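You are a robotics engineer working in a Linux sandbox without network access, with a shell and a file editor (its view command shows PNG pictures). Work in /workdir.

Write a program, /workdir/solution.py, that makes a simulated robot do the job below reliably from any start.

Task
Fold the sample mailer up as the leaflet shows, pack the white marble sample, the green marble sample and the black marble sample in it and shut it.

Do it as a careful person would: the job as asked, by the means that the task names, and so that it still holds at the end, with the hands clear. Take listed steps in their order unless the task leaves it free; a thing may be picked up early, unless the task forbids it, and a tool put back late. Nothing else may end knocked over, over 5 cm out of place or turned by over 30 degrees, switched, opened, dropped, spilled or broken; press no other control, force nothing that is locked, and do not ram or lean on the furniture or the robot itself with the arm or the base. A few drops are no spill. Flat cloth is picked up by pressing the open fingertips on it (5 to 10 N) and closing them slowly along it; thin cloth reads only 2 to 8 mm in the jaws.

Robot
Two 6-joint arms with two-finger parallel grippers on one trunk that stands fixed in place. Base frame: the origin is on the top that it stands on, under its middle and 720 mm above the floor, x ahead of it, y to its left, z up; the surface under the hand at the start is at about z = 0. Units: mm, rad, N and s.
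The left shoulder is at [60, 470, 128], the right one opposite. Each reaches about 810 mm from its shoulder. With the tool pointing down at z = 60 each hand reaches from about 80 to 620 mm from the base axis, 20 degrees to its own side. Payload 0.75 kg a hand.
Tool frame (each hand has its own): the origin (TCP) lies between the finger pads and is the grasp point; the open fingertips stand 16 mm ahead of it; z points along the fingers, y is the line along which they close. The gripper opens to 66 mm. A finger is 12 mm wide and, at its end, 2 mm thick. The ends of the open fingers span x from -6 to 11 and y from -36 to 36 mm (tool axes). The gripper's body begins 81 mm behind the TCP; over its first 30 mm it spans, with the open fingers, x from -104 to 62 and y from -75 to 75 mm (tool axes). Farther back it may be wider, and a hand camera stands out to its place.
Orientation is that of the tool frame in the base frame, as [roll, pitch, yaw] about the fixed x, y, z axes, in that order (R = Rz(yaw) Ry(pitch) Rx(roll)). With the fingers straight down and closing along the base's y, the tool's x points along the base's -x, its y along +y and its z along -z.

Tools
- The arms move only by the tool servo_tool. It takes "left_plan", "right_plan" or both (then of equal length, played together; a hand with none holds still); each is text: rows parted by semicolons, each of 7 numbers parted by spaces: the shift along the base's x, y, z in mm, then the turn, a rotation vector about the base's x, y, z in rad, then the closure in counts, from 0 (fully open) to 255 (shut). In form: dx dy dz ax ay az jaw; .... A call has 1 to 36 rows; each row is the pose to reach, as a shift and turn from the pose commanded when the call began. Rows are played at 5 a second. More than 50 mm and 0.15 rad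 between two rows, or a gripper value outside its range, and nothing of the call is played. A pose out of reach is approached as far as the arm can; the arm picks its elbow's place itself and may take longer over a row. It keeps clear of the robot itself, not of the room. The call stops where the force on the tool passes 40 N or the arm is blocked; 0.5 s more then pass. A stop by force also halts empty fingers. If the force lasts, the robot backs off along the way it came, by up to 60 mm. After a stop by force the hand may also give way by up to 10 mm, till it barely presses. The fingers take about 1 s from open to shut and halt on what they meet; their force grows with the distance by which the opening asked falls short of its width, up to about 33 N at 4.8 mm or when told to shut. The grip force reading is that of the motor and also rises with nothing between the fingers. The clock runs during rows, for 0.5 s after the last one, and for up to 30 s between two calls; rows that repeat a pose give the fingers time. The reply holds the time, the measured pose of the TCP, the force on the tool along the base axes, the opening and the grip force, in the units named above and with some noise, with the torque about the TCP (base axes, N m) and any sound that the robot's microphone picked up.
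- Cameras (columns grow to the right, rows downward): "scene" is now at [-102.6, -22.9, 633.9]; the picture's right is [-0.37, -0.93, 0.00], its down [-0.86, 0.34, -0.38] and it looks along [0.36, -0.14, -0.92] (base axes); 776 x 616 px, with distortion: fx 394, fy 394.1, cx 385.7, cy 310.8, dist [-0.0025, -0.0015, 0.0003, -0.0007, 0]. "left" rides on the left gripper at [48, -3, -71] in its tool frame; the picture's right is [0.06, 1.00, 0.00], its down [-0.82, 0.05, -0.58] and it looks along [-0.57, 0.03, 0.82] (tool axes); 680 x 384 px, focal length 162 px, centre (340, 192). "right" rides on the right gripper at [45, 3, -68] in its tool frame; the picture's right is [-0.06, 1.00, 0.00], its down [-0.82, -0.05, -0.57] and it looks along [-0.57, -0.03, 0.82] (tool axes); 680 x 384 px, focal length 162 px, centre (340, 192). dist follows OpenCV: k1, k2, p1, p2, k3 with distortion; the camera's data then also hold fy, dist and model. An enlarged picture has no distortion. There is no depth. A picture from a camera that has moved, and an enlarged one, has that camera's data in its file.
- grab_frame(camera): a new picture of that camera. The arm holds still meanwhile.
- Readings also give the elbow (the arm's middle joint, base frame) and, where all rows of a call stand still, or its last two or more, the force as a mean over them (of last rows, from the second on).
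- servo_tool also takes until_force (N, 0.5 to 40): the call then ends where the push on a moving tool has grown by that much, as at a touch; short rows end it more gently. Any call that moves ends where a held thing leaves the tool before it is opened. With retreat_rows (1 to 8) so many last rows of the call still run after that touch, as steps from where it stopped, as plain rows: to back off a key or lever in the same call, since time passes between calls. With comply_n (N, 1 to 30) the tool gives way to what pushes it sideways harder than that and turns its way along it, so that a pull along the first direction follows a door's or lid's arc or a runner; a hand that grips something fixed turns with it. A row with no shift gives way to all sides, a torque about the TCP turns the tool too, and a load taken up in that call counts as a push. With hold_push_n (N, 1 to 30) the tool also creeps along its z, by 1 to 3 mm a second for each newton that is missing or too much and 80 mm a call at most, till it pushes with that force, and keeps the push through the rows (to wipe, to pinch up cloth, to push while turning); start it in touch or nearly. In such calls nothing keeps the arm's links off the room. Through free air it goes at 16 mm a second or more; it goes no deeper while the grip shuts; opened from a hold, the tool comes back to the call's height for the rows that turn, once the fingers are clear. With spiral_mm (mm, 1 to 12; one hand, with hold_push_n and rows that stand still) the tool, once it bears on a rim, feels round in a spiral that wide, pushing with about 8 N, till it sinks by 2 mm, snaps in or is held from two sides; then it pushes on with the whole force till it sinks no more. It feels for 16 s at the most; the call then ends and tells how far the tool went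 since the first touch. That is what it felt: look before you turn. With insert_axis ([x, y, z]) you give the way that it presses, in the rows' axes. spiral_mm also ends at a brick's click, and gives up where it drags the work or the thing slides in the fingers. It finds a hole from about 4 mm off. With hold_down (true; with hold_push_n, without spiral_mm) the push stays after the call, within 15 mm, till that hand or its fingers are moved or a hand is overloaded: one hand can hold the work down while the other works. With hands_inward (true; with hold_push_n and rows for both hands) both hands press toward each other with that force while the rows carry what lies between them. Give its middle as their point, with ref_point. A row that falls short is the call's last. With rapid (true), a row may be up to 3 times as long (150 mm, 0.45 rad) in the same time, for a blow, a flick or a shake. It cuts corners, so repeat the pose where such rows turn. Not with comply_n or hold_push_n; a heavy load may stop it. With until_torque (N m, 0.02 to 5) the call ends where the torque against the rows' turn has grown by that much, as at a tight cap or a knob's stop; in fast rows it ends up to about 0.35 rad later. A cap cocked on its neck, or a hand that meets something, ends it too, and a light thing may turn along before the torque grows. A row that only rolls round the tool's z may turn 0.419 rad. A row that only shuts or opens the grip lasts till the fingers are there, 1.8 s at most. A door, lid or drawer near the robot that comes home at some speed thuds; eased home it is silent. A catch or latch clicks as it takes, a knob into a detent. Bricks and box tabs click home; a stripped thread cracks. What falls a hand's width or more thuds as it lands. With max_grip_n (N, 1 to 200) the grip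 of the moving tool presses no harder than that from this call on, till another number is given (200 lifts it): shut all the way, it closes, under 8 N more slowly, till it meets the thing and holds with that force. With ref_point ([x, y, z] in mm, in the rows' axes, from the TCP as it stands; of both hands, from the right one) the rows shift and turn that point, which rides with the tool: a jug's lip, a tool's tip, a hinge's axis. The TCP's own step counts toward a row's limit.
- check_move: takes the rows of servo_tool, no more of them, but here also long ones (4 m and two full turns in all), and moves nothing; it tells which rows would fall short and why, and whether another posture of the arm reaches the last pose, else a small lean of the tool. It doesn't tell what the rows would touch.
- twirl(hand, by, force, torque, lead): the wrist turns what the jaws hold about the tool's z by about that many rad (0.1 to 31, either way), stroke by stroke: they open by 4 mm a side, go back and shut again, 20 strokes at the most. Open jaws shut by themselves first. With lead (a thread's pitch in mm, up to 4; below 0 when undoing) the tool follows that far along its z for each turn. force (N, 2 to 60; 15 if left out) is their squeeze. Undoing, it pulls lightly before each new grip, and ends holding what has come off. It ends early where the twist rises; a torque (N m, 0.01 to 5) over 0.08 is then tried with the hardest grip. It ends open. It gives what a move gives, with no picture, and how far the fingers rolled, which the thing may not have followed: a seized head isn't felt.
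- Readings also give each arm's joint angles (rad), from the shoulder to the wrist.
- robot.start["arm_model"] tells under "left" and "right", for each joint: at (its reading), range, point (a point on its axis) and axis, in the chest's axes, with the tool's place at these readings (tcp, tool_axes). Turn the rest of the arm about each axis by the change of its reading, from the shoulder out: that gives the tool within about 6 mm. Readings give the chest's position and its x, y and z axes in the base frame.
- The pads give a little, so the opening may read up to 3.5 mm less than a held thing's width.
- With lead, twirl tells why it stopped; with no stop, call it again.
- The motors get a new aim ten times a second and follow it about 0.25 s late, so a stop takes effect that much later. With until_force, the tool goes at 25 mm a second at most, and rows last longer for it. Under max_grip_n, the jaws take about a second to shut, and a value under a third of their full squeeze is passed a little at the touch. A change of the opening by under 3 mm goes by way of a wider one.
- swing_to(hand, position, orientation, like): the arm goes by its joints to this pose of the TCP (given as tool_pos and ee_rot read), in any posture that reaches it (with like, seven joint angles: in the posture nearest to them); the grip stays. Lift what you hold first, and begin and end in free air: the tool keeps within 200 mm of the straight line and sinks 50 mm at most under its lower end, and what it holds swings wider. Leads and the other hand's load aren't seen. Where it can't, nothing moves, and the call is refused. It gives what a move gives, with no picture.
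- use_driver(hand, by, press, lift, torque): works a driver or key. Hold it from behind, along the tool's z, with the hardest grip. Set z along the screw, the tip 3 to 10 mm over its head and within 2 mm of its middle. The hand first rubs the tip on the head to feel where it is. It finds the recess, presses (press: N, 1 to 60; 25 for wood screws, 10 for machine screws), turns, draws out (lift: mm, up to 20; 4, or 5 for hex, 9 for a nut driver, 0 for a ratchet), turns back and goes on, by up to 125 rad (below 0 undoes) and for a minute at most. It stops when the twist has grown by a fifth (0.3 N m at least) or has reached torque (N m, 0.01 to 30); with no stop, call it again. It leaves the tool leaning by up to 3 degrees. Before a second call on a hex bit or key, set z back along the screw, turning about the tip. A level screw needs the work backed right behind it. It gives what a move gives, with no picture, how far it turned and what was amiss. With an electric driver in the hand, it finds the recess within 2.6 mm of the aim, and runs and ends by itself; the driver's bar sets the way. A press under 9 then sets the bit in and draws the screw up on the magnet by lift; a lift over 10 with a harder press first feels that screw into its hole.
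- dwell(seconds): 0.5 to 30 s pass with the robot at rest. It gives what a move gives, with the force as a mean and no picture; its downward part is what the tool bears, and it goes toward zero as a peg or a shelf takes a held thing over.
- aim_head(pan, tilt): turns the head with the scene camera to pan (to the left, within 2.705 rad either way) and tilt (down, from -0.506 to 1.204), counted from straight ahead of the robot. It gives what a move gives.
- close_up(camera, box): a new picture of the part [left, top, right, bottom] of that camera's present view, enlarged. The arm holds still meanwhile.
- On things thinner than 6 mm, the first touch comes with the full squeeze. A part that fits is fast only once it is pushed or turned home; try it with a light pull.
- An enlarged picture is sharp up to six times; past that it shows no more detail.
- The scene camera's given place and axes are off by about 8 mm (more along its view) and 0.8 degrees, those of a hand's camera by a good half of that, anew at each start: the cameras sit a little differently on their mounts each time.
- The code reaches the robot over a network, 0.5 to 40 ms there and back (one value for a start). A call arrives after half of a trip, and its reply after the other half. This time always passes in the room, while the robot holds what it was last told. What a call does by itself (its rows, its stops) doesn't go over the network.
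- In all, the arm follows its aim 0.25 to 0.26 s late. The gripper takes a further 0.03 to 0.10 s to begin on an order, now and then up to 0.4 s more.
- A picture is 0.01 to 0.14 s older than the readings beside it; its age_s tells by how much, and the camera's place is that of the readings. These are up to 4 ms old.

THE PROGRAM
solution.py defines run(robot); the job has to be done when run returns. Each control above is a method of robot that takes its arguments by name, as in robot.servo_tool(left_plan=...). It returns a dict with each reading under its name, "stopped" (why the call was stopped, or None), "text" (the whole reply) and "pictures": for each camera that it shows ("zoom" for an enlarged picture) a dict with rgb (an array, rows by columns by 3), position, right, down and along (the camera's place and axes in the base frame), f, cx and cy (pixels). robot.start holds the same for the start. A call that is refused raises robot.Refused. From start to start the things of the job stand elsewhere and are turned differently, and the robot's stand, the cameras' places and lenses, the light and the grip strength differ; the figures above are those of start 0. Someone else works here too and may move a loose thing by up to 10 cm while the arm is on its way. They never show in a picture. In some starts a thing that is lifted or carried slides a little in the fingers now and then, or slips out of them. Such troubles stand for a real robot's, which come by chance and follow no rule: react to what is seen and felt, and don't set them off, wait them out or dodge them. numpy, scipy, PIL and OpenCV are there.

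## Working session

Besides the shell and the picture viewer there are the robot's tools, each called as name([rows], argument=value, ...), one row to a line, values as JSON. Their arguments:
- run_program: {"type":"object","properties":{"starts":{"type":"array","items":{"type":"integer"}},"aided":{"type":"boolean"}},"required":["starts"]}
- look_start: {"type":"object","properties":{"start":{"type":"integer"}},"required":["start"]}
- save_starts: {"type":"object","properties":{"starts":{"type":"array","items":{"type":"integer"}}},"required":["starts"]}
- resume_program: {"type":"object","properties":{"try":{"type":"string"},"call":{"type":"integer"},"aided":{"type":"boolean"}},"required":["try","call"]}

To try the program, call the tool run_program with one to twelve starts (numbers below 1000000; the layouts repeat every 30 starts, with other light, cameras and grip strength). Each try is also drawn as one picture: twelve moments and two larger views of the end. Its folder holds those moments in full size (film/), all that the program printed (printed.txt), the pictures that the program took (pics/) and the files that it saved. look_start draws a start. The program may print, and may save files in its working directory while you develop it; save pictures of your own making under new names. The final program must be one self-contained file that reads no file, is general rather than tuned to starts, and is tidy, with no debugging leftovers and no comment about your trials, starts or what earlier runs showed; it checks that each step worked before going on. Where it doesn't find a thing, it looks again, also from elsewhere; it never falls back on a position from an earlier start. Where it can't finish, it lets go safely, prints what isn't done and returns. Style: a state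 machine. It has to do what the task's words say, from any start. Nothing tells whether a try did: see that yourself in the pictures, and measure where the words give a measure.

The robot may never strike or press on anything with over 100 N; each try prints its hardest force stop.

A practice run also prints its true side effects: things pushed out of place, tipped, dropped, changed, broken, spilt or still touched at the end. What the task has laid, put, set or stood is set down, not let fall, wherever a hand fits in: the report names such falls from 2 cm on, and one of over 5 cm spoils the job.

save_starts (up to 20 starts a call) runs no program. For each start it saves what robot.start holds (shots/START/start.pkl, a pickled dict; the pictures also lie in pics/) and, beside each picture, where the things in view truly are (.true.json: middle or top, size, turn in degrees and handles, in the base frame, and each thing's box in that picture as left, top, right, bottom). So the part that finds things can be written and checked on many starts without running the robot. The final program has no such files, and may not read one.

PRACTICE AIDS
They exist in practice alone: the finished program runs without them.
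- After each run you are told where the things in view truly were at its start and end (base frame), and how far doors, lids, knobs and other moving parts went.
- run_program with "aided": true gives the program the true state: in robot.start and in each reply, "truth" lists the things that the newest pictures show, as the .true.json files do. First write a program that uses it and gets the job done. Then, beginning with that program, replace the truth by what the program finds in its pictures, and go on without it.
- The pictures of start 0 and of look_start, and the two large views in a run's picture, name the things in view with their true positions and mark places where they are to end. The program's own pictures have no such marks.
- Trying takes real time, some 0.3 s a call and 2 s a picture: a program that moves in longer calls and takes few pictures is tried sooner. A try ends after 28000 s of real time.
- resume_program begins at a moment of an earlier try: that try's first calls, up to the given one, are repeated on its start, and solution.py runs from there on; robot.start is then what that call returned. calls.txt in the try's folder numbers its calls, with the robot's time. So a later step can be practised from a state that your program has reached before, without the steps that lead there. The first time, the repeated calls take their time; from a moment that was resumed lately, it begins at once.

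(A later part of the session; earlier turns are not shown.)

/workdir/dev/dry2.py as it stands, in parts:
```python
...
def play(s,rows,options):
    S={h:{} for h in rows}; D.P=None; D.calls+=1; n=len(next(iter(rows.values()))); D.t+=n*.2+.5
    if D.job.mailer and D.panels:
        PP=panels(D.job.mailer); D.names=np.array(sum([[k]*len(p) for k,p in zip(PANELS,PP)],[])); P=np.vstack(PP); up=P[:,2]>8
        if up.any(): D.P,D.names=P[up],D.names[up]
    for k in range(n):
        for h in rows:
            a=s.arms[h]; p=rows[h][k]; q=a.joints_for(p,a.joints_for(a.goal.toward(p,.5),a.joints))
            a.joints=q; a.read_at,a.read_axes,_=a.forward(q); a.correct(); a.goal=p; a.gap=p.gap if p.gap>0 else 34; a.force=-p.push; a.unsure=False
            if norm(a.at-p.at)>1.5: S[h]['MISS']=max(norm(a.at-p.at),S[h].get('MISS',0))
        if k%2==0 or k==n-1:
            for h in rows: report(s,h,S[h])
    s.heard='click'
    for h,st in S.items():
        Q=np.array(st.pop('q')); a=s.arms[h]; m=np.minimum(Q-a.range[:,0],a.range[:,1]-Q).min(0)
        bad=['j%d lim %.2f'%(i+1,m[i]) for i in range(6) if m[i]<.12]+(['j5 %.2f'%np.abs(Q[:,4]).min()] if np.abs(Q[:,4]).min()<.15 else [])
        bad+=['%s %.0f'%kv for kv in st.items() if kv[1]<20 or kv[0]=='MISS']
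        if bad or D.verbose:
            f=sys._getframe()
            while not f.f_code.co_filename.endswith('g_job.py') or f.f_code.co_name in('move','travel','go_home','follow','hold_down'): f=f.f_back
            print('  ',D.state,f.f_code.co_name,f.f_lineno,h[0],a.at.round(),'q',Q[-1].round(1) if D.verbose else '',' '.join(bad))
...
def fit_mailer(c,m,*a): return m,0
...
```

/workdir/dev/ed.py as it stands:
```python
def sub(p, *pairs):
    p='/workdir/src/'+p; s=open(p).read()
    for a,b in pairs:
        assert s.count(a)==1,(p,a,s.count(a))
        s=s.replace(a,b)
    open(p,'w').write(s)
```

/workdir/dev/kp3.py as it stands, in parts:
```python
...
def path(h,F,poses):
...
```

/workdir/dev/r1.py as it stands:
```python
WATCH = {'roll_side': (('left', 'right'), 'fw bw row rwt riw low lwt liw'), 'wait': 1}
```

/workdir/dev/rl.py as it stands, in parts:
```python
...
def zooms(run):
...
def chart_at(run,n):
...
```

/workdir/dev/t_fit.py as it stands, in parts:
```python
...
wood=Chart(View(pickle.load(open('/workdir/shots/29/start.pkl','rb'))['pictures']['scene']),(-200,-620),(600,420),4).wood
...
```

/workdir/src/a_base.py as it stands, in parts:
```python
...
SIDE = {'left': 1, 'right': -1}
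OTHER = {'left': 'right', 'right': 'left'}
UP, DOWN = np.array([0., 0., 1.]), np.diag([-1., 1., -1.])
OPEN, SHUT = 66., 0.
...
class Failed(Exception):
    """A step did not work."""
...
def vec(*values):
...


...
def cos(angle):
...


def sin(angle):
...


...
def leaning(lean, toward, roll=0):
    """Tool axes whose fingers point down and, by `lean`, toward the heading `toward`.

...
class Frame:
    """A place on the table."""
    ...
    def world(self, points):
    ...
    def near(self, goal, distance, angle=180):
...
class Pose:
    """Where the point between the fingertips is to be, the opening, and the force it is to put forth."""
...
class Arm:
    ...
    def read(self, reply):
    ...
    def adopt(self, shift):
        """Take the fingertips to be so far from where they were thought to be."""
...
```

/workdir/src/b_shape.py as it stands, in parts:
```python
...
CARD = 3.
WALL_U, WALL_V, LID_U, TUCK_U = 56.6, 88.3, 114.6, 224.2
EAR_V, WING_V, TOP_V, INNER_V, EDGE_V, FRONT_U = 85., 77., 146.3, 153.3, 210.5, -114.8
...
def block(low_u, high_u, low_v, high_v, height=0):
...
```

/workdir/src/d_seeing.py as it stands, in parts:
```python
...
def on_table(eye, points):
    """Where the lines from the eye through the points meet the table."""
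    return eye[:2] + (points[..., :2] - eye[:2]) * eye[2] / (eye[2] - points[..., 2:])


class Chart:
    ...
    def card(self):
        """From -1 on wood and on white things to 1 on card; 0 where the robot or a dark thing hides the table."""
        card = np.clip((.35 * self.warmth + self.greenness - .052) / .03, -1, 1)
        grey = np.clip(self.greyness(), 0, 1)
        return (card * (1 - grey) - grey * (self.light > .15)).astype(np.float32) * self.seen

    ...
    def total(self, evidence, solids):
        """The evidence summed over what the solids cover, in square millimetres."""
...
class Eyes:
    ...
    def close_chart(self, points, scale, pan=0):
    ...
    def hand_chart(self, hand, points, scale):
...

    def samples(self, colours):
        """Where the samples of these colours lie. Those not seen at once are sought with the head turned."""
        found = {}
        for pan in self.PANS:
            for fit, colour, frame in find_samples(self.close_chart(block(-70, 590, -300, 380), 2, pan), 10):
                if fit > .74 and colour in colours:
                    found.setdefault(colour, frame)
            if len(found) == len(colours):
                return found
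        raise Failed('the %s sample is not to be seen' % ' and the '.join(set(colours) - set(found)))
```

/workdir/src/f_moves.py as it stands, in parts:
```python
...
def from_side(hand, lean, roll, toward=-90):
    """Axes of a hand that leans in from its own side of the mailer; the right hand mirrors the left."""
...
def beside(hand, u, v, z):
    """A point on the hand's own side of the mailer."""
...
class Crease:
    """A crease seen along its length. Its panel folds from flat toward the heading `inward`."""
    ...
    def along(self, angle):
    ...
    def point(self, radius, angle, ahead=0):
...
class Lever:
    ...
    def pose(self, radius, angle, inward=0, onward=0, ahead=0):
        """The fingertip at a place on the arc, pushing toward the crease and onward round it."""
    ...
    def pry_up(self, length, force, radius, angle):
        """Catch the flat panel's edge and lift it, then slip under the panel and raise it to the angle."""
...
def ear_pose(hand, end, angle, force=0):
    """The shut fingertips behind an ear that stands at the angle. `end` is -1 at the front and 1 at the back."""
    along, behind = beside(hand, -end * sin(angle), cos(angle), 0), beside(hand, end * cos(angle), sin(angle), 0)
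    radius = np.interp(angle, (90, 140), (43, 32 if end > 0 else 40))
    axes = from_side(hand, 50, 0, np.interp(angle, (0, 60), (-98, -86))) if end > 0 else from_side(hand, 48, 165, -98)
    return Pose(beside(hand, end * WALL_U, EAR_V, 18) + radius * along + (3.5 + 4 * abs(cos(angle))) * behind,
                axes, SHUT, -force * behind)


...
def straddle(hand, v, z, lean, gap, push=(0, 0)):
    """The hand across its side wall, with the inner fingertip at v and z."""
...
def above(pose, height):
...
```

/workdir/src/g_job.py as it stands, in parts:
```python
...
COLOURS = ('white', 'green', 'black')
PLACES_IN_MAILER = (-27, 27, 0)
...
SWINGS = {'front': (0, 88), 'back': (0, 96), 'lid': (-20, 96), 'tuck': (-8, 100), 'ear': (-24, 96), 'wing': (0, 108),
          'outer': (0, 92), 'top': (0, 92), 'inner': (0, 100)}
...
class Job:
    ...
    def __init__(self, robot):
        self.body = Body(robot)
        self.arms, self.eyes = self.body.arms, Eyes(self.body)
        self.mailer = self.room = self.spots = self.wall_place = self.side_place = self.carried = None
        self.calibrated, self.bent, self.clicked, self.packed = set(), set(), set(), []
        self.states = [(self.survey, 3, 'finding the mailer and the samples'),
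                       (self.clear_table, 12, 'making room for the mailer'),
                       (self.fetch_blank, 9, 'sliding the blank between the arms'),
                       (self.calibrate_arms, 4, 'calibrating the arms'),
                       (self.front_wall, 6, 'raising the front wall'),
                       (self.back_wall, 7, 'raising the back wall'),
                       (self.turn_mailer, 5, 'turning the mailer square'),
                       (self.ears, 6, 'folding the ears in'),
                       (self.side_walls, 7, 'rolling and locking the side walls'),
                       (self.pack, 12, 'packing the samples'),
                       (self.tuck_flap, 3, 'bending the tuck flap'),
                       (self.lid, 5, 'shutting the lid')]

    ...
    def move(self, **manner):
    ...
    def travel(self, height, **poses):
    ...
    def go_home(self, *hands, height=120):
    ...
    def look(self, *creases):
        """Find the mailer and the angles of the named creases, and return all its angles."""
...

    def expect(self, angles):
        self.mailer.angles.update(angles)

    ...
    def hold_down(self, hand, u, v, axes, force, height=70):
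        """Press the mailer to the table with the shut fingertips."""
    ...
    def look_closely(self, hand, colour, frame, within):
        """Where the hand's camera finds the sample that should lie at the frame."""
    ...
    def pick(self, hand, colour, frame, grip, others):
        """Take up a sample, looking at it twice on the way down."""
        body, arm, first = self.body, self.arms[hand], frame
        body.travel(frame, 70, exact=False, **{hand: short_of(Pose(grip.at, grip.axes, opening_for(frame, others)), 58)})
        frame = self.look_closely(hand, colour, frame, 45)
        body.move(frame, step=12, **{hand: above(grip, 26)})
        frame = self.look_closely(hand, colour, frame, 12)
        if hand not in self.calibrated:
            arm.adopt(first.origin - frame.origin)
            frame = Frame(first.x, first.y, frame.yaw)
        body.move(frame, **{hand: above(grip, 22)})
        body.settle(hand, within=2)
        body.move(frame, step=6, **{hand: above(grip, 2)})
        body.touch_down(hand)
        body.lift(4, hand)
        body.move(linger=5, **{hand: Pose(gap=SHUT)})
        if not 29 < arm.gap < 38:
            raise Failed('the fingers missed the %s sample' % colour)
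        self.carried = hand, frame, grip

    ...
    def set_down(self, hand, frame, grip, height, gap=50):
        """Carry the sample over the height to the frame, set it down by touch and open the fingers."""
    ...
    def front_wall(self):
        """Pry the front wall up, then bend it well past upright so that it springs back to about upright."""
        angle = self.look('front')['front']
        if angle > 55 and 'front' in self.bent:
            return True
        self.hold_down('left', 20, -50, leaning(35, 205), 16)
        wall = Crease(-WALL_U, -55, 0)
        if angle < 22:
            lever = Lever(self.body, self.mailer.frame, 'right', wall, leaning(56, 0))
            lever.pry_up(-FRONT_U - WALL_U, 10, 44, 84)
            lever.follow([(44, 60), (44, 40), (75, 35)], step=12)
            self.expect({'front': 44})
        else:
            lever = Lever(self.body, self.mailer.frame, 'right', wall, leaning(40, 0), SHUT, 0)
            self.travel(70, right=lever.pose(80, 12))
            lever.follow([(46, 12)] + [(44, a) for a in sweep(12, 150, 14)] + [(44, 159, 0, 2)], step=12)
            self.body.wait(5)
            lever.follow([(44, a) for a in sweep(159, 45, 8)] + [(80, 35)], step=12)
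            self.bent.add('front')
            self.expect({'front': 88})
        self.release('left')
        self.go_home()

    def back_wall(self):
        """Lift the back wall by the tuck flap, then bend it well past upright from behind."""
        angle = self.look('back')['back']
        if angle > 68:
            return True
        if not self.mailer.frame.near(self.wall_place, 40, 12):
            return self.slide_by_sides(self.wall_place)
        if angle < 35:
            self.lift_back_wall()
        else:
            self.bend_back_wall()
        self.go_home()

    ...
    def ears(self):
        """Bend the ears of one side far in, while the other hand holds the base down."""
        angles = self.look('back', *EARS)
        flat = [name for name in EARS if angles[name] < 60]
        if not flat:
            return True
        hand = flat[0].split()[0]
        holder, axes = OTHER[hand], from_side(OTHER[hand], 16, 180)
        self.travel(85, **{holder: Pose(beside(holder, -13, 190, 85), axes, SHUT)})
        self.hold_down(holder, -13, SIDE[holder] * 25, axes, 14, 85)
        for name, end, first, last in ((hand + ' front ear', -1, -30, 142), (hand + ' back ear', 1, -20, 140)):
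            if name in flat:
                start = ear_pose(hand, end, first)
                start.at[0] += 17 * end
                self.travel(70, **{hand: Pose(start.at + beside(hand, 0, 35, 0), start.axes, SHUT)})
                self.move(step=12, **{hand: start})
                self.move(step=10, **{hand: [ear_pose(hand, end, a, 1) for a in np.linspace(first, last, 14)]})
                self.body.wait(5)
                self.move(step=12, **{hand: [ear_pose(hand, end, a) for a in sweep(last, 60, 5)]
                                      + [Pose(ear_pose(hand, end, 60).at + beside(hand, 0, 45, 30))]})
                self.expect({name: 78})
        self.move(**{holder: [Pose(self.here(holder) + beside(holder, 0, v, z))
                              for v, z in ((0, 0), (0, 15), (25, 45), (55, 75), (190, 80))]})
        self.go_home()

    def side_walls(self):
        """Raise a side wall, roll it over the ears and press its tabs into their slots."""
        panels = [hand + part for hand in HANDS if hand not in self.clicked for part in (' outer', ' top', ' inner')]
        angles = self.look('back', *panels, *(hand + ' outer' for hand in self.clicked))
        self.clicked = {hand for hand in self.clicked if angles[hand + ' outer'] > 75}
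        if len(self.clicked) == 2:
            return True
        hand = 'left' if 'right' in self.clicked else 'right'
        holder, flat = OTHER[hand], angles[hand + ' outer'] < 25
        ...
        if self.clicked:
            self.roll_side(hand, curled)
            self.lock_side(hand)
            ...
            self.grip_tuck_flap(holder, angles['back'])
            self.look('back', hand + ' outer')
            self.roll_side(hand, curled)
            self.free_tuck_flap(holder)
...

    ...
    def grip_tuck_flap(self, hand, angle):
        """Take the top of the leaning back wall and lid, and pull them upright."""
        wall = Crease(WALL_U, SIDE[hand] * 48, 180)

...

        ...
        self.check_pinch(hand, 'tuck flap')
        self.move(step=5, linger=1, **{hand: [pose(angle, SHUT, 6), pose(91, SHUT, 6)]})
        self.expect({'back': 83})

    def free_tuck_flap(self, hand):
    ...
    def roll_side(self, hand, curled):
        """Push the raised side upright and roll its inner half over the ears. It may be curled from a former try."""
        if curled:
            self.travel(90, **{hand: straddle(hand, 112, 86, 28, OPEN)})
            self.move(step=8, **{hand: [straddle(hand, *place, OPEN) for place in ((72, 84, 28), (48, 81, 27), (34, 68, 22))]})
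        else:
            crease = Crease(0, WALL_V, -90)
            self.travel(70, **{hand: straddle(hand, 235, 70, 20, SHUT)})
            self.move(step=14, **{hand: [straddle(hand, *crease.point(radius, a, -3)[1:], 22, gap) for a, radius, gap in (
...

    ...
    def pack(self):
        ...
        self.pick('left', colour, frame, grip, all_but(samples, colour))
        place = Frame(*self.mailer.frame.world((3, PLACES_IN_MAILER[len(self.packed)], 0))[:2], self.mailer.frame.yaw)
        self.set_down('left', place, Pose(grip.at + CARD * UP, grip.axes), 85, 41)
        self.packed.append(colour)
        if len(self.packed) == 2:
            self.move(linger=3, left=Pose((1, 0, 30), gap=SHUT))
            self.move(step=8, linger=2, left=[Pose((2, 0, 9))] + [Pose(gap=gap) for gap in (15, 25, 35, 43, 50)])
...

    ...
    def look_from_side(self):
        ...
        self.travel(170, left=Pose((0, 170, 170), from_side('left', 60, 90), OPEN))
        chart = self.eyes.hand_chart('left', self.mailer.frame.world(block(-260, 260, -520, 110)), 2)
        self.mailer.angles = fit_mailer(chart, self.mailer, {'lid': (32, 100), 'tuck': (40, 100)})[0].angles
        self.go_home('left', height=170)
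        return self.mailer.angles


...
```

View /workdir/view/a.png

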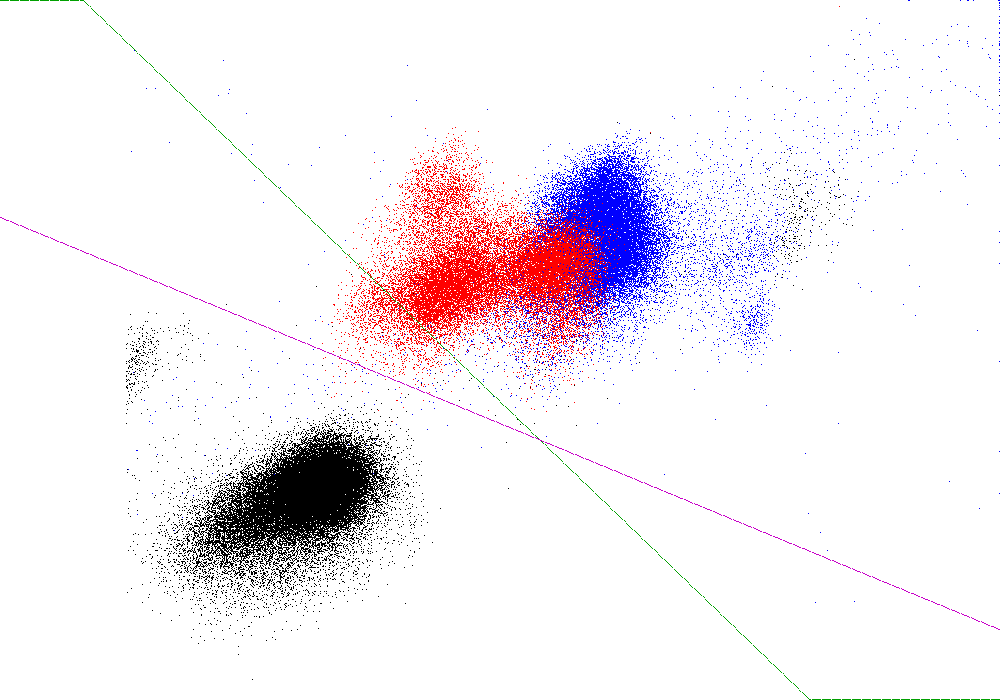

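```bash
cd /workdir/dev; python3 - <<'E'
from ed import sub
sub('d_seeing.py', ("card = np.clip((.35 * self.warmth + self.greenness - .052) / .03, -1, 1)", "card = np.clip((.15 * self.warmth + self.greenness - .029) / .017, -1, 1)"))
sub('f_moves.py', ("radius = np.interp(angle, (90, 140), (43, 32 if end > 0 else 40))", "radius = np.interp(angle, (0, 90, 140), (34, 42, 32 if end > 0 else 40))"))
sub('g_job.py',
("""        body, arm, first = self.body, self.arms[hand], frame
""", """        body, arm = self.body, self.arms[hand]
"""),
("""        frame = self.look_closely(hand, colour, frame, 45)
        body.move(frame, step=12, **{hand: above(grip, 26)})
        frame = self.look_closely(hand, colour, frame, 12)
        if hand not in self.calibrated:
            arm.adopt(first.origin - frame.origin)
            frame = Frame(first.x, first.y, frame.yaw)
""", """        seen = self.look_closely(hand, colour, frame, 50)
        if hand not in self.calibrated and not seen.near(frame, 12):
            self.go_home(hand)
            if self.eyes.samples([colour])[colour].near(frame, 5):
                arm.adopt(frame.origin - seen.origin)
            raise Failed('the cameras do not agree on the %s sample' % colour)
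        body.move(seen, step=12, **{hand: above(grip, 26)})
        frame = self.look_closely(hand, colour, seen, 12)
"""),
("(self.clear_table, 12,", "(self.clear_table, 18,"),
("""                self.expect({name: 78})
""", """                self.expect({name: 78})
                if end < 0:
                    self.look_by_hand(hand, {name: (-24, 96)})
"""),
("""    def expect(self, angles):""", """    def look_by_hand(self, hand, creases):
        \"\"\"Measure creases that do not show from above with a hand's camera, from where that hand is.\"\"\"
        chart = self.eyes.hand_chart(hand, self.mailer.frame.world(block(-260, 260, *beside(hand, 0, 1, 0)[1] * vec(-520, 140))), 2)
        self.mailer.angles = fit_mailer(chart, self.mailer, creases)[0].angles

    def expect(self, angles):"""),
("""        chart = self.eyes.hand_chart('left', self.mailer.frame.world(block(-260, 260, -520, 110)), 2)
        self.mailer.angles = fit_mailer(chart, self.mailer, {'lid': (32, 100), 'tuck': (40, 100)})[0].angles
""", """        self.look_by_hand('left', {'lid': (32, 100), 'tuck': (40, 100)})
"""),
("""            self.look('back', hand + ' outer')
            self.roll_side""", """            self.roll_side"""),
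("""        self.move(step=5, linger=1, **{hand: [pose(angle, SHUT, 6), pose(91, SHUT, 6)]})
        self.expect({'back': 83})
""", """        self.move(**{hand: pose(angle, SHUT, 6)})
        self.expect({'back': 86})
        for _ in range(4):
            before = self.mailer.frame
            self.move(step=5, linger=1, **{hand: pose(90, SHUT, 8)})
            self.look('back', OTHER[hand] + ' outer')
            if self.mailer.frame.near(before, 5):
                break
"""),
("Take the top of the leaning back wall and lid, and pull them upright.", "Take the top of the leaning back wall and lid and pull them upright, again if the mailer slides along."),
("""            self.travel(90, **{hand: straddle(hand, 112, 86, 28, OPEN)})
            self.move(step=8, **{hand: [straddle(hand, *place, OPEN) for place in ((72, 84, 28), (48, 81, 27), (34, 68, 22))]})
        else:
            crease = Crease(0, WALL_V, -90)
""", """            way = [straddle(hand, *crease.point(radius, a, -3)[1:] + OPEN * vec(-cos(lean), sin(lean)), lean, OPEN)
                   for a, radius, lean in ((20, 80, 48), (35, 46, 48), (50, 42, 48), (65, 42, 44), (78, 42, 38), (88, 42, 28))]
            self.travel(90, **{hand: way[0]})
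            self.move(step=8, **{hand: way})
        else:
"""),
("""It may be curled from a former try.\"\"\"
""", """It may be curled from a former try.\"\"\"
        crease = Crease(0, WALL_V, -90)
"""))
E
cat dry2.py | head -70
```

```text
"""usage: dry2.py [-v] [-to state] starts -- runs the final program on a kinematic stand-in and reports limits and clearances."""
import os,sys,pickle,json,glob
for f in sorted(glob.glob('/workdir/src/[a-g]_*.py')): exec(compile(open(f).read(),f,'exec'))
from scipy.spatial import cKDTree
np.set_printoptions(precision=1,suppress=True)
def cuboid(x,y,z,d=10):
    g=np.stack(np.meshgrid(*[np.linspace(a,b,2+int(abs(b-a)/d)) for a,b in(x,y,z)],indexing='ij'),-1)
    m=np.ones(g.shape[:3],bool); m[1:-1,1:-1,1:-1]=False; return g[m]
BODY=np.vstack([cuboid((-30,30),(-75,75),(-127,-97)),cuboid((30,62),(-20,20),(-125,-87)),cuboid((-104,-30),(-25,25),(-140,-97)),cuboid((-32,32),(-32,32),(-250,-127),16)])
def fingers(gap): return np.array([(x*(6+5*min(s,65)/65),k*(gap/2+y*(2+.5*min(s,65))),-s) for s in np.arange(0,97,8.) for x in(-1,1) for y in(0,1) for k in(-1,1)])
def cloud(a): return [a.at+P@a.axes.T for P in (fingers(a.goal.gap),BODY)]
def links(a):
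    q=a.joints; axes,off=np.eye(3),np.zeros(3); pts=[]
    for p,s,x in zip(a.points,a.shafts,q-a.zero):
        pts.append(axes@p+off); st=turn(s*x); off=axes@(p-st@p)+off; axes=axes@st
    return np.linspace(pts[2],pts[4],12)
class D: pass
def panels(m):
    out=[]
    for S in m.solids():
        T=S[1::2]; c=T.mean(0); E=np.vstack([np.linspace(a,b,2+int(norm(a-b)/10)) for a,b in zip(T,np.roll(T,-1,0))]); out.append(np.vstack([c+k*(E-c) for k in (1,.75,.5,.25)]))
    return out
def report(b,h,st):
    a=b.arms[h]; F,B=cloud(a); o=b.arms[OTHER[h]]; O=np.vstack(cloud(o)); A=np.vstack([F,B])
    d={'hand':cKDTree(O).query(A,distance_upper_bound=40)[0].min(),'pole':min(np.linalg.norm(A[:,:2],axis=1).min(),np.linalg.norm(links(a)[:,:2],axis=1).min()-30)-27,'table':B[:,2].min()+12,
       'arm':cKDTree(links(o)).query(np.vstack([A[::4],links(a)]))[0].min()-35}
    if D.leaf is not None:
        P=D.leaf.local(A); d['leaflet']=np.max([(-96+np.minimum(P[:,2],265)*.5-P[:,0])*.9,np.abs(P[:,1])-210,P[:,2]-265],0).min()+10
    if D.P is not None:
        x=cKDTree(B).query(D.P,distance_upper_bound=20)[0]
        if x.min()<15: d['body:'+D.names[x.argmin()]]=x.min()+13
    for k,v in d.items(): st[k]=min(st.get(k,1e9),v)
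    st.setdefault('q',[]).append(a.joints.copy())
def play(s,rows,options):
    S={h:{} for h in rows}; D.P=None; D.calls+=1; n=len(next(iter(rows.values()))); D.t+=n*.2+.5
    if D.job.mailer and D.panels:
        PP=panels(D.job.mailer); D.names=np.array(sum([[k]*len(p) for k,p in zip(PANELS,PP)],[])); P=np.vstack(PP); up=P[:,2]>8
        if up.any(): D.P,D.names=P[up],D.names[up]
    for k in range(n):
        for h in rows:
            a=s.arms[h]; p=rows[h][k]; q=a.joints_for(p,a.joints_for(a.goal.toward(p,.5),a.joints))
            a.joints=q; a.read_at,a.read_axes,_=a.forward(q); a.correct(); a.goal=p; a.gap=p.gap if p.gap>0 else 34; a.force=-p.push; a.unsure=False
            if norm(a.at-p.at)>1.5: S[h]['MISS']=max(norm(a.at-p.at),S[h].get('MISS',0))
        if k%2==0 or k==n-1:
            for h in rows: report(s,h,S[h])
    s.heard='click'
    for h,st in S.items():
        Q=np.array(st.pop('q')); a=s.arms[h]; m=np.minimum(Q-a.range[:,0],a.range[:,1]-Q).min(0)
        bad=['j%d lim %.2f'%(i+1,m[i]) for i in range(6) if m[i]<.12]+(['j5 %.2f'%np.abs(Q[:,4]).min()] if np.abs(Q[:,4]).min()<.15 else [])
        bad+=['%s %.0f'%kv for kv in st.items() if kv[1]<20 or kv[0]=='MISS']
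        if bad or D.verbose:
            f=sys._getframe()
            while not f.f_code.co_filename.endswith('g_job.py') or f.f_code.co_name in('move','travel','go_home','follow','hold_down'): f=f.f_back
            print('  ',D.state,f.f_code.co_name,f.f_lineno,h[0],a.at.round(),'q',Q[-1].round(1) if D.verbose else '',' '.join(bad))
def swing(s,h,p):
    a=s.arms[h]; a.joints=a.joints_for(p,a.posture(p)); a.read_at,a.read_axes,_=a.forward(a.joints); a.correct(); a.goal=Pose(p.at,p.axes,66)
def touch(s,*hs,**k): pass
Body.picture=lambda s,c:D.st['pictures']['scene']; Body.play=play; Body.swing=swing; Body.settle=lambda s,*h,**k:None; Body.call=lambda s,*a,**k:{}; Body.touch_down=touch
Eyes.samples=lambda s,cs:{c:D.S[c] for c in cs}; Eyes.hand_chart=lambda *a:None; Eyes.level=lambda s,b:b
Lever.correct=lambda *a:None; Job.check_pinch=lambda *a:None; Job.check_hold=lambda *a:None
def look(s,*c):
    if s.room is None: s.mailer=Mailer(D.M)
    return s.mailer.angles
Job.look=look; _pick=Job.pick; _set=Job.set_down; _slide=Job.slide; _Room=Room.__init__
def pick(s,hand,colour,frame,grip,*o):
    D.seen=frame; D.held=colour
    if D.info: print('   pick',hand,colour,frame.origin,'yaw %.0f'%frame.yaw,'z',grip.axes[:,2].round(2),'strain %.0f'%s.strain(hand,frame,grip))
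    _pick(s,hand,colour,frame,grip,*o)
def set_down(s,hand,frame,*a): D.S[D.held]=frame; _set(s,hand,frame,*a)
def room(s,chart,solids,arms):
```

```bash
cd /workdir/dev; python3 - <<'E'
from ed import sub
sub('g_job.py',
("""        chart = self.eyes.hand_chart(hand, self.mailer.frame.world(block(-260, 260, *beside(hand, 0, 1, 0)[1] * vec(-520, 140))), 2)
        self.mailer.angles = fit_mailer(chart, self.mailer, creases)[0].angles
""", """        around = self.mailer.frame.world(block(-260, 260, -520, 160) * (1, SIDE[hand], 1))
        self.mailer.angles = fit_mailer(self.eyes.hand_chart(hand, around, 2), self.mailer, creases)[0].angles
"""),
("""                    self.look_by_hand(hand, {name: (-24, 96)})
""", """                    self.move(**{hand: Pose(beside(hand, 0, 160, 190))})
                    self.look_by_hand(hand, {name: SWINGS['ear']})
"""))
sub('d_seeing.py', ("* eye[2] / (eye[2] - points[..., 2:])", "/ np.maximum(1 - points[..., 2:] / eye[2], .05)"))
E
sed -n 70,120p dry2.py; cat t_room.py | head -30
```

```text
def room(s,chart,solids,arms):
    _Room(s,chart,solids,arms)
    if D.st['left_tool_pos'][1]<200: s.distance[:]=100
Job.pick=pick; Job.set_down=set_down; Room.__init__=room
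def find_samples(*a): return [(1,'',D.seen)]
def hand_view(*a): return None
def place_camera(*a): return None,100
def sighting(*a): return 0
def calibrate(*a): return 0
def fit_mailer(c,m,*a): return m,0
args=sys.argv[1:]; D.verbose='-v' in args; D.info='-i' in args; D.panels='-p' in args; to=[a[3:] for a in args if a.startswith('to=')]
for n in [int(a) for a in args if a.isdigit()] or range(30):
    D.st=pickle.load(open(f'/workdir/shots/{n}/start.pkl','rb')); T=json.load(open(f'/workdir/shots/{n}/pics/000_scene.true.json')); T=T if isinstance(T,list) else T['things']
    F=lambda t,d=0:Frame(*t['centre'][:2],wrap(t['yaw']+d)); D.M=[F(t,90) for t in T if t['name']=='sample mailer'][0]; D.S=dict(zip(COLOURS,[F(t) for t in T if t['name']=='marble sample']))
    D.leaf=([F(t,90) for t in T if t['name']=='leaflet' and t['centre'][1]<0]+[None])[0]; D.calls=D.t=0
    class R: start=D.st; Refused=KeyError
    j=D.job=Job(R); print('start',n)
    for state,tries,_ in j.states:
        D.state=state.__name__
        for k in range(tries+1):
            if state(): break
        else: print('NOT DONE',D.state); break
        if D.state in to: break
    if D.info: print('   calls',D.calls,'t',round(D.t))
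import pickle,json,glob,time,sys
for f in ('a_base','b_shape','c_cameras','d_seeing','e_room'): exec(open(f'/workdir/src/{f}.py').read())
np.set_printoptions(precision=0,suppress=True)
for k,s in enumerate(map(int,sys.argv[1:]) if sys.argv[1:] else range(30)):
    st=pickle.load(open(f'/workdir/shots/{s}/start.pkl','rb')); v=View(st['pictures']['scene']); arms={h:Arm(h,st) for h in HANDS}
    c=Chart(v,*Eyes.TABLE,4); m=search_mailer(c,Mailer(Frame()),range(-180,180,8))
    T=json.load(open(f'/workdir/shots/{s}/pics/000_scene.true.json')); T=T if isinstance(T,list) else T['things']
    S=[Frame(*t['centre'][:2],t['yaw']) for t in T if t['name']=='marble sample']
    if st['left_tool_pos'][1]<200: print(s,'arm in the way'); continue
    r=Room(c,m.solids()+[F.world(SAMPLE) for F in S],arms); t0=time.time()
    A=r.place_for(ROOM_FOR_WALLS,Frame(200,15,40),(range(-16,17,8),range(-48,17,8),range(-15,6,5)))
    B=r.place_for(ROOM_FOR_SIDES,Frame(210,0,0),(range(-20,21,5),range(-30,21,10),[0]))
    f=lambda F:'(%.0f,%.0f,%.0f)'%(F.x,F.y,wrap(F.yaw)); way=[m.frame]; o=[]
    for i in range(4):
        n=r.way_for_blank(arms,way[-1],A); g=grips_for(arms,way[-1],n); o.append('%s %s c%.0f'%(' '.join('%s%s'%(h[0],x[:2]) for h,x in g.items()),f(n),r.crowding(np.array([F.world(BLANK_RIM) for F in between(way[-1],n,8)[1:]])))); way.append(n)
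        if n is A: break
    print(s,'A',f(A),r.crowding(A.world(ROOM_FOR_WALLS))//1,'B',f(B),r.crowding(B.world(ROOM_FOR_SIDES))//1,[p.y for p in r.parking()],f(m.frame),' | '.join(o),'%.1fs'%(time.time()-t0))
    im=(c.rgb[...,::-1]*c.seen[...,None]).astype(np.uint8); im[r.distance<0]=im[r.distance<0]//2+np.uint8([0,0,120]); im=cv2.resize(im,None,fx=2,fy=2)
    for F,P,col in [(A,ROOM_FOR_WALLS,(255,0,0)),(B,ROOM_FOR_SIDES,(0,255,0))]+[(F,BLANK_RIM,(0,255,255)) for F in way[1:-1]]:
        for p in c.cells(F.world(P)): cv2.circle(im,(int(2*p[0]),int(2*p[1])),1,col,-1)
    cv2.imwrite(f'/tmp/r{s:02d}.png',np.ascontiguousarray(im.transpose(1,0,2)[::-1,::-1]))
```

```bash
cd /workdir; dev/L 058_start68 0 60 200 | head -32; dev/T 058_start68 12 20 140;  dev/T 058_start68 33 38 140; grep -l "slipped" runs/05*/log.txt; cat runs/058_start68/printed.txt | head
```

```text
/workdir/runs/058_start68
#0 t0 STATE survey cpu 0
#5 t5 look (207.6 -256.5 4.7) bare 52 
#5 t5 true (200 -262 5) 
#6 t5 samples white 0.94 (271.8 -26.1 38.9) green 0.93 (411.1 -87.3 174.4) black 0.93 (266.7 172.4 101.9)
#6 t5 true (264 -31 39) (401 -93 -7) (259 165 -79)
#6 t5 STATE clear_table cpu 3
#7 t5 samples white 0.94 (271.6 -26 39) green 0.93 (411 -87.3 174.4) black 0.92 (267.1 172.5 102)
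#7 t5 true (264 -31 39) (401 -93 -7) (259 165 -79)
#9 t13 samples black 0.91 (257.4 174 103.5) black 0.75 (367.3 141.4 132.5)
#9 t13 true (264 -31 39) (401 -93 -7) (259 165 -79)
#11 t14 samples black 0.93 (259.7 175.8 103.8) black 0.79 (343.2 158.2 135)
#11 t14 true (264 -31 39) (401 -93 -7) (259 165 -79)
#19 t25 FAILED check_hold:1311<set_down:1317<park:1353<clear_table:1377 the sample slipped out of the fingers
#24 t33 STATE clear_table cpu 6
#25 t33 samples black 0.94 (56.1 231.3 87.2) white 0.94 (271.8 -25.9 38.7) green 0.92 (411 -87.2 174.5)
#25 t33 true (264 -31 39) (401 -93 -7) (51 225 -92)
#27 t39 samples black 0.93 (58.6 237.4 90.5) black 0.83 (-12 179.5 67.3)
#27 t39 true (264 -31 39) (401 -93 -7) (51 225 -92)
#29 t41 samples black 0.91 (62 236.7 91.2) black 0.82 (-2.7 198.5 70.1) black 0.77 (136 202.7 120.4)
#29 t41 true (264 -31 39) (401 -93 -7) (51 225 -92)
#36 t49 !! park:1349<clear_table:1377 stopped in row 7 (left hand): the held thing left the tool; the commanded pose is now the measured one
#37 t50 FAILED check_hold:1311<set_down:1315<park:1353<clear_table:1377 the sample slipped out of the fingers
#42 t58 STATE clear_table cpu 8
#43 t58 samples black 0.97 (62.9 230.4 89.9) white 0.93 (271.5 -26.1 39.1) green 0.92 (410.8 -87.1 174.4)
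#43 t58 true (264 -31 39) (401 -93 -7) (58 224 -90)
#45 t65 samples black 0.92 (59.7 230.4 93.1) black 0.84 (-2.1 176.9 70)
#45 t65 true (264 -31 39) (401 -93 -7) (58 224 -90)
#47 t66 samples black 0.92 (63 229.8 93) black 0.77 (141.5 200 123.8) black 0.70 (2.6 187.5 72.4)
#47 t66 true (264 -31 39) (401 -93 -7) (58 224 -90)
#12 t15 pick:1298<park:1346<clear_table:1377 | l [94.9 418.9 27] e[-0.4 -0.5 -0.8] F[-0 -0 0] g58.4
#13 t16 pick:1300<park:1346<clear_table:1377 | l [94.9 418.9 7] e[-0.9 -1.4 -0.6] F[1 -0 1] g58.4
#14 t17 pick:1301<park:1346<clear_table:1377 | l [94.9 418.9 4.5] e[-0.4 -0.7 0.2] F[-0 1 5] g58.5
#15 t18 pick:1301<park:1346<clear_table:1377 | l [94.9 418.9 2] e[-0.4 -0.7 2.7] F[-1 1 11] g58.5
#16 t19 pick:1302<park:1346<clear_table:1377 | l [94.9 418.9 8.7] e[0.2 1.3 -1] F[-0 1 -2] g58.2
#17 t20 pick:1303<park:1346<clear_table:1377 | l [94.9 418.9 8.7] e[-0.4 -1.8 -0.6] F[0 0 1] g34.4
#18 t23 park:1349<clear_table:1377 | l [16.9 422.6 42] e[1.6 0.3 -0.4] F[1 -2 -1] g34.4
#19 t25 set_down:1316<park:1353<clear_table:1377 | l [-166.7 533.9 42] e[-0.3 -0.4 -0.2] F[-1 -4 -1] g0.1
#20 t26 let_go:1228 | l [-167 533.5 41.8] e[0.6 0.5 -0.1] F[-0 2 0] g17.9
#33 t44 pick:1301<park:1346<clear_table:1377 | l [-111.5 494.5 2] e[-0.1 -1.3 2.9] F[1 2 14] g57.1
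#34 t45 pick:1302<park:1346<clear_table:1377 | l [-111.5 494.5 8.9] e[-1 0.8 -0.4] F[0 0 -2] g57.6
#35 t47 pick:1303<park:1346<clear_table:1377 | l [-111.5 494.5 8.9] e[0.3 -0.9 0.1] F[0 -0 -1] g34.6
#37 t50 park:1349<clear_table:1377 | l [16.9 422.6 42] e[-0 0.9 1.3] F[-1 2 0] g0.0 | r [58.8 -168.8 230] e[-0.2 0.9 -0.3] F[0 1 -2] g65.8
#37 t50 park:1349<clear_table:1377 | l [16.9 422.6 42] e[-0 0.9 1.3] F[-1 2 0] g0.0
#38 t51 let_go:1228 | l [16.8 423.4 43.3] e[-0.1 0.6 0.5] F[-0 2 -1] g18.0
runs/056_start66/log.txt
runs/058_start68/log.txt
Not done: raising the front wall; raising the back wall; turning the mailer square; folding the ears in; rolling and locking the side walls; packing the samples; bending the tuck flap; shutting the lid (a hand was stopped: stopped in row 10 (left hand): the force on the tool passed its limit at 40 N (the readings are from after the stop); the commanded pose is now the measured one).
```

```bash
cd /workdir; for s in 67 70; do dev/L 058_start$s 0 9999 190 | grep "!!\|FAILED\|MOVED\|END" ; done; dev/L 058_start70 600 9999 250 | tail -12; dev/L 056_start66 | grep -B1 -A1 slipped
```

```text
#432 t723 !! lock_side:1639<side_walls:1554 heard: click, click
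#479 t807 !! lock_side:1640<side_walls:1547 heard: click, click
#639 t1103 END cpu 53
#183 t268 !! front_wall:1423 stopped in row 12 (left hand): force at 40 N 
#460 t760 !! lock_side:1640<side_walls:1554 heard: click, click
#506 t841 !! lock_side:1640<side_walls:1547 heard: click, click
#677 t1149 END cpu 53
#622 t1021 STATE lid cpu 50
#623 t1021 look (206.9 1.2 -0) bare 25 l=0 t=83 lw=-1 rw=-1
#623 t1021 true (209 -4 -1) lbe=90 low=90 lwt=81 rlw=1
#667 t1128 wait close_lid:1768<lid:1739 fw=89 tf=87 l=93 rwt=82 rfe=90 rlw=92 riw=98 row=90 rbe=90 bw=90 llw=95 lwt=81
#670 t1136 STATE lid cpu 52
#671 t1136 look (199 3.2 -0) bare 69 l=93 t=84 lw=73 rw=95
#671 t1136 true (206 -2 -1) lbe=90 lfe=90 liw=98 low=90 lwt=81
#676 t1143 look (204 0.8 -0) bare 168 l=95 t=86
#676 t1143 true (206 -2 -1) bw=90 fw=89 l=93 lbe=90 lfe=90 liw=98 llw=95 low=90 lwt=81 tf=87
#677 t1149 END cpu 53
#677 t1149 true (206 -2 -1) lbe=90 liw=98 low=90 lwt=81
#677 t1149 [('(211 48 179)', 11, 0, ((4), (50))), ('(209 -1 -1)', 11, 0, ((3), (1))), ('(207 -50 179)', 11, 0, ((2), (-48)))]
#170 t219 !! park:1323<clear_table:1351 stopped in row 8 (left hand): the held thing left the tool; the commanded pose is now the measured one
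#171 t220 FAILED check_hold:1285<set_down:1289<park:1327<clear_table:1351 the sample slipped out of the fingers
#176 t228 STATE clear_table cpu 21
```

```bash
cd /workdir; dev/T 058_start70 166 184 170 | cut -d' ' -f1,4-; dev/T 058_start68 357 374 170 | cut -d' ' -f1,4- | tail -12
```

```text
#166 | l [20 -50 15] e[0.9 -1.3 1.3] F[0 -0 1] g0.2
#167 | l [20 -50 15] e[1 -1.6 0.9] F[0 -4 -2] g0.2
#168 | l [20 -50 15] e[0.9 -1.4 1.1] F[1 -4 -1] g0.2
#169 | l [20 -50 15] e[0.7 -0.6 0.2] F[1 -4 -0] g0.2
#170 | l [20 -50 6] e[0.7 -0.1 0.1] F[1 -0 1] g0.2
#171 | l [20 -50 3.5] e[0.4 -0.9 2.4] F[2 2 5] g0.2
#172 | l [20 -50 5.9] e[1.4 1.7 -0.3] F[-1 -7 13] g0.2
#173 | r [-106.3 -55 42.9] e[0.5 0.1 0.6] F[0 1 1] g66.0
#174 | r [-106.3 -55 30.9] e[0.6 1.1 0.3] F[-0 1 2] g66.0
#175 | r [-106.3 -55 28.4] e[1.1 0.1 0.7] F[0 -0 1] g66.0
#176 | r [-106.3 -55 25.9] e[0.5 -0 1.4] F[0 -1 5] g65.4
#177 | r [-106.3 -55 23.4] e[0.3 0.1 3.6] F[-9 -4 14] g64.7
#178 | l [20 -50 5.9] e[1.4 2.1 -0.6] F[0 3 22] g0.2 | r [-94.3 -55 27] e[-8.1 4.1 -0.1] F[-13 -6 14] g65.1
#179 | l [20 -50 5.9] e[1.3 1.8 -0.7] F[8 6 24] g0.2 | r [-102.4 -55 27] e[8.6 -4.7 3.1] F[0 -0 -2] g66.0
#180 | l [20 -50 5.9] e[0.6 1.2 -0.9] F[8 5 25] g0.2 | r [-93.6 -55 57.8] e[9.5 -7.4 0.5] F[-0 -0 -2] g66.0
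#181 | l [20 -50 5.9] e[0.7 1.6 -0.9] F[2 5 26] g0.2 | r [-112.4 -55 28.2] e[-0.2 -0.6 -0.2] F[1 1 2] g66.0
#182 | l [20 -50 5.9] e[0.6 1.5 -0.8] F[1 5 25] g0.2 | r [-95.4 -55 28.8] e[-0.6 -0.7 -1.3] F[-2 -2 1] g66.0
#183 | l [23.6 -50.3 8.5] e[0 0 0] F[1 -1 0] g0.3 | r [-76.4 -49.8 65.3] e[0 0 0] F[2 1 2] g66.0
#184 | l [23.6 -50.3 8.5] e[-3.9 -1.8 2.9] F[-0 4 6] g17.6
#363 | r [-106.3 -55 42.9] e[-1.7 -0.2 0] F[-0 -0 2] g66.2
#364 | r [-106.3 -55 42.9] e[-1.7 -0.9 -0.9] F[-1 -1 -0] g66.2
#365 | r [-106.3 -55 42.9] e[-0.9 -0.1 -0.2] F[-1 -2 2] g66.2
#366 | r [-106.3 -55 30.9] e[-1.4 -1.1 0.3] F[1 1 1] g66.2
#367 | r [-106.3 -55 28.4] e[-0.6 0 0.7] F[0 -0 1] g66.2
#368 | r [-106.3 -55 25.9] e[-0.6 0.5 2.3] F[-4 -3 6] g65.6
#369 | l [20 -50 4.8] e[-0.5 -1.3 -0.2] F[-3 -4 21] g0.0 | r [-94.3 -55 28.2] e[-6.7 3.6 0.2] F[-7 -2 8] g65.5
#370 | l [20 -50 4.8] e[-0.5 -1 -0.1] F[3 -2 20] g0.0 | r [-101.1 -55 28.2] e[4 -3 2.2] F[-4 3 -2] g65.9
#371 | l [20 -50 4.8] e[-0.5 -0.9 -0.1] F[3 -3 21] g0.0 | r [-92.2 -55 59] e[6.8 -6.9 0.5] F[-0 -1 -3] g65.9
#372 | l [20 -50 4.8] e[-0.6 -1.1 -0.2] F[-3 -3 22] g0.0 | r [-111.1 -55 29.4] e[-2.7 -0.8 -0.8] F[-1 0 2] g65.9
#373 | l [20 -50 4.8] e[-0.5 -1.1 -0.2] F[-2 -3 23] g0.0 | r [-94 -55 30] e[-3.6 -1.7 -1.5] F[-6 -4 5] g65.9
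#374 | l [22.6 -50.1 6.8] e[0 0 0] F[-0 0 0] g0.0 | r [-82.1 -51.6 60.4] e[0 0 0] F[0 1 0] g65.9
```

```bash
cd /workdir/dev; python3 - <<'E'
from ed import sub
sub('g_job.py',
("""        self.hold_down('left', 20, -50, leaning(35, 205), 16)
        wall = Crease(-WALL_U, -55, 0)
        if angle < 22:
""", """        self.hold_down('left', 0 if angle < 22 else 20, -50, leaning(35, 205), 15)
        wall = Crease(-WALL_U, -55, 0)
        if angle < 22:
"""),
("lever.pry_up(-FRONT_U - WALL_U, 10, 44, 84)", "lever.pry_up(-FRONT_U - WALL_U, 10, 44, 78)"),
("""        self.look('back')
        waiting = [colour for colour in COLOURS if colour not in self.packed]
""", """        self.look('back')
        filled = self.eyes.grey_area(self.mailer.frame.world(block(-48, 48, -76, 76) + 19 * UP))
        if self.packing and filled > self.filled + 900:
            self.packed.append(self.packing)
        self.packing, self.filled = None, filled
        waiting = [colour for colour in COLOURS if colour not in self.packed]
"""),
("""        place = Frame(*self.mailer.frame.world((3, PLACES_IN_MAILER[len(self.packed)], 0))[:2], self.mailer.frame.yaw)
        self.set_down('left', place, Pose(grip.at + CARD * UP, grip.axes), 85, 41)
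        self.packed.append(colour)
        if len(self.packed) == 2:
""", """        self.packing = colour
        self.travel(42, exact=False, left=Pose((-10, 160, 42), grip.axes))
        place = Frame(*self.mailer.frame.world((3, PLACES_IN_MAILER[len(self.packed)], 0))[:2], self.mailer.frame.yaw)
        self.set_down('left', place, above(grip, CARD), 82, 41)
        if len(self.packed) == 1:
"""),
("""        self.calibrated, self.bent, self.clicked, self.packed = set(), set(), set(), []
""", """        self.calibrated, self.bent, self.clicked = set(), set(), set()
        self.packed, self.packing, self.filled = [], None, 0.
"""))
sub('d_seeing.py',
("""    def samples(self, colours):""", """    def grey_area(self, corners):
        \"\"\"How many square millimetres within the corners show marble rather than card or wood.\"\"\"
        chart = self.close_chart(corners, 1.5)
        return chart.total((chart.warmth < -.12).astype(np.float32), [corners])

    def samples(self, colours):"""))
E
sed -i "s/^Lever.correct=lambda \*a:None; //; s/^Eyes.samples=lambda s,cs/Eyes.grey_area=lambda s,c:D.calls*100; Eyes.samples=lambda s,cs/" dry2.py
cat > t4.py <<'E'
exec(open('rl.py').read())
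import os
for d in sorted(glob.glob('/workdir/runs/05[68]_*')):
    run=os.path.basename(d); Z=zooms(run); out=[]
    for n in sorted(int(re.findall(r'mark_(\d+)',p)[0]) for p in glob.glob(d+'/mark_*.pkl')):
        name,job=pickle.load(open(d+'/mark_%d.pkl'%n,'rb'))
        if name!='pack' and not(name=='tuck_flap' and len(out)<4) or n+1 not in Z: continue
        c,job=chart_at(run,n+1); P=job.mailer.frame.world(block(-48,48,-76,76)+19*UP)
        out.append('%d: %.0f'%(len(job.packed),c.total((c.warmth<-.12).astype(np.float32),[P])))
    if out: print(run,out)
E
python3 t4.py; python3 dry2.py -p 29 2>&1 | tail -30
```

```text
056_start64 ['0: 0', '1: 2842', '2: 5620', '3: 8152']
056_start65 ['0: 0', '1: 2814', '2: 5594', '3: 7995']
056_start69 ['0: 0', '1: 2855', '2: 5380', '3: 8175']
056_start71 ['0: 0', '1: 2406', '2: 5267', '3: 8133']
058_start67 ['0: 0', '1: 2667', '2: 5134', '3: 7944']
058_start70 ['0: 0', '1: 2508', '2: 5273', '3: 8119']
start 29
   back_wall bend_back_wall 347 l [287.  68.  45.] q  body:tuck 14
   back_wall bend_back_wall 348 l [215.  11.  28.] q  body:tuck 14 body:lid 14
   back_wall bend_back_wall 350 l [318.  92.  50.] q  body:lid 14 body:tuck 14
   ears ears 388 l [215. 160. 190.] q  j6 lim 0.05
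   ears ears 380 l [307. 149.  18.] q  j6 lim 0.05
   ears ears 382 l [246.  65.  18.] q  body:left wing 18
   ears ears 388 r [ 215. -160.  190.] q  j6 lim 0.05
   ears ears 380 r [ 307. -149.   18.] q  j6 lim 0.05
   ears ears 382 r [246. -65.  18.] q  body:right wing 18
   side_walls lock_side 506 r [200. -80.  21.] q  hand 17
   side_walls lock_side 509 r [200. -85.  20.] q  hand 19
   side_walls lock_side 506 l [200.  80.  21.] q  hand 17
   side_walls lock_side 509 l [200.  85.  20.] q  hand 19
   lid close_lid 639 r [188.  -8.  70.] q  body:tuck 17
   lid close_lid 643 r [162.  -8.  62.] q  body:tuck 13 body:right wing 16
   lid close_lid 646 r [162.  -8.  85.] q  body:right wing 18
```

```bash
cd /workdir/dev; python3 - <<'E'
from ed import sub
sub('g_job.py', ("self.move(**{hand: Pose(beside(hand, 0, 160, 190))})", "self.move(**{hand: Pose(beside(hand, 0, 160, 190), from_side(hand, 48, 145))})"))
E
python3 dry2.py 29 2>&1 | tail -8; cd ..; ./mk dbg2.py r1.py
```

```text
start 29
   side_walls lock_side 506 r [200. -80.  21.] q  hand 17
   side_walls lock_side 509 r [200. -85.  20.] q  hand 19
   side_walls lock_side 506 l [200.  80.  21.] q  hand 17
   side_walls lock_side 509 l [200.  85.  20.] q  hand 19
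```

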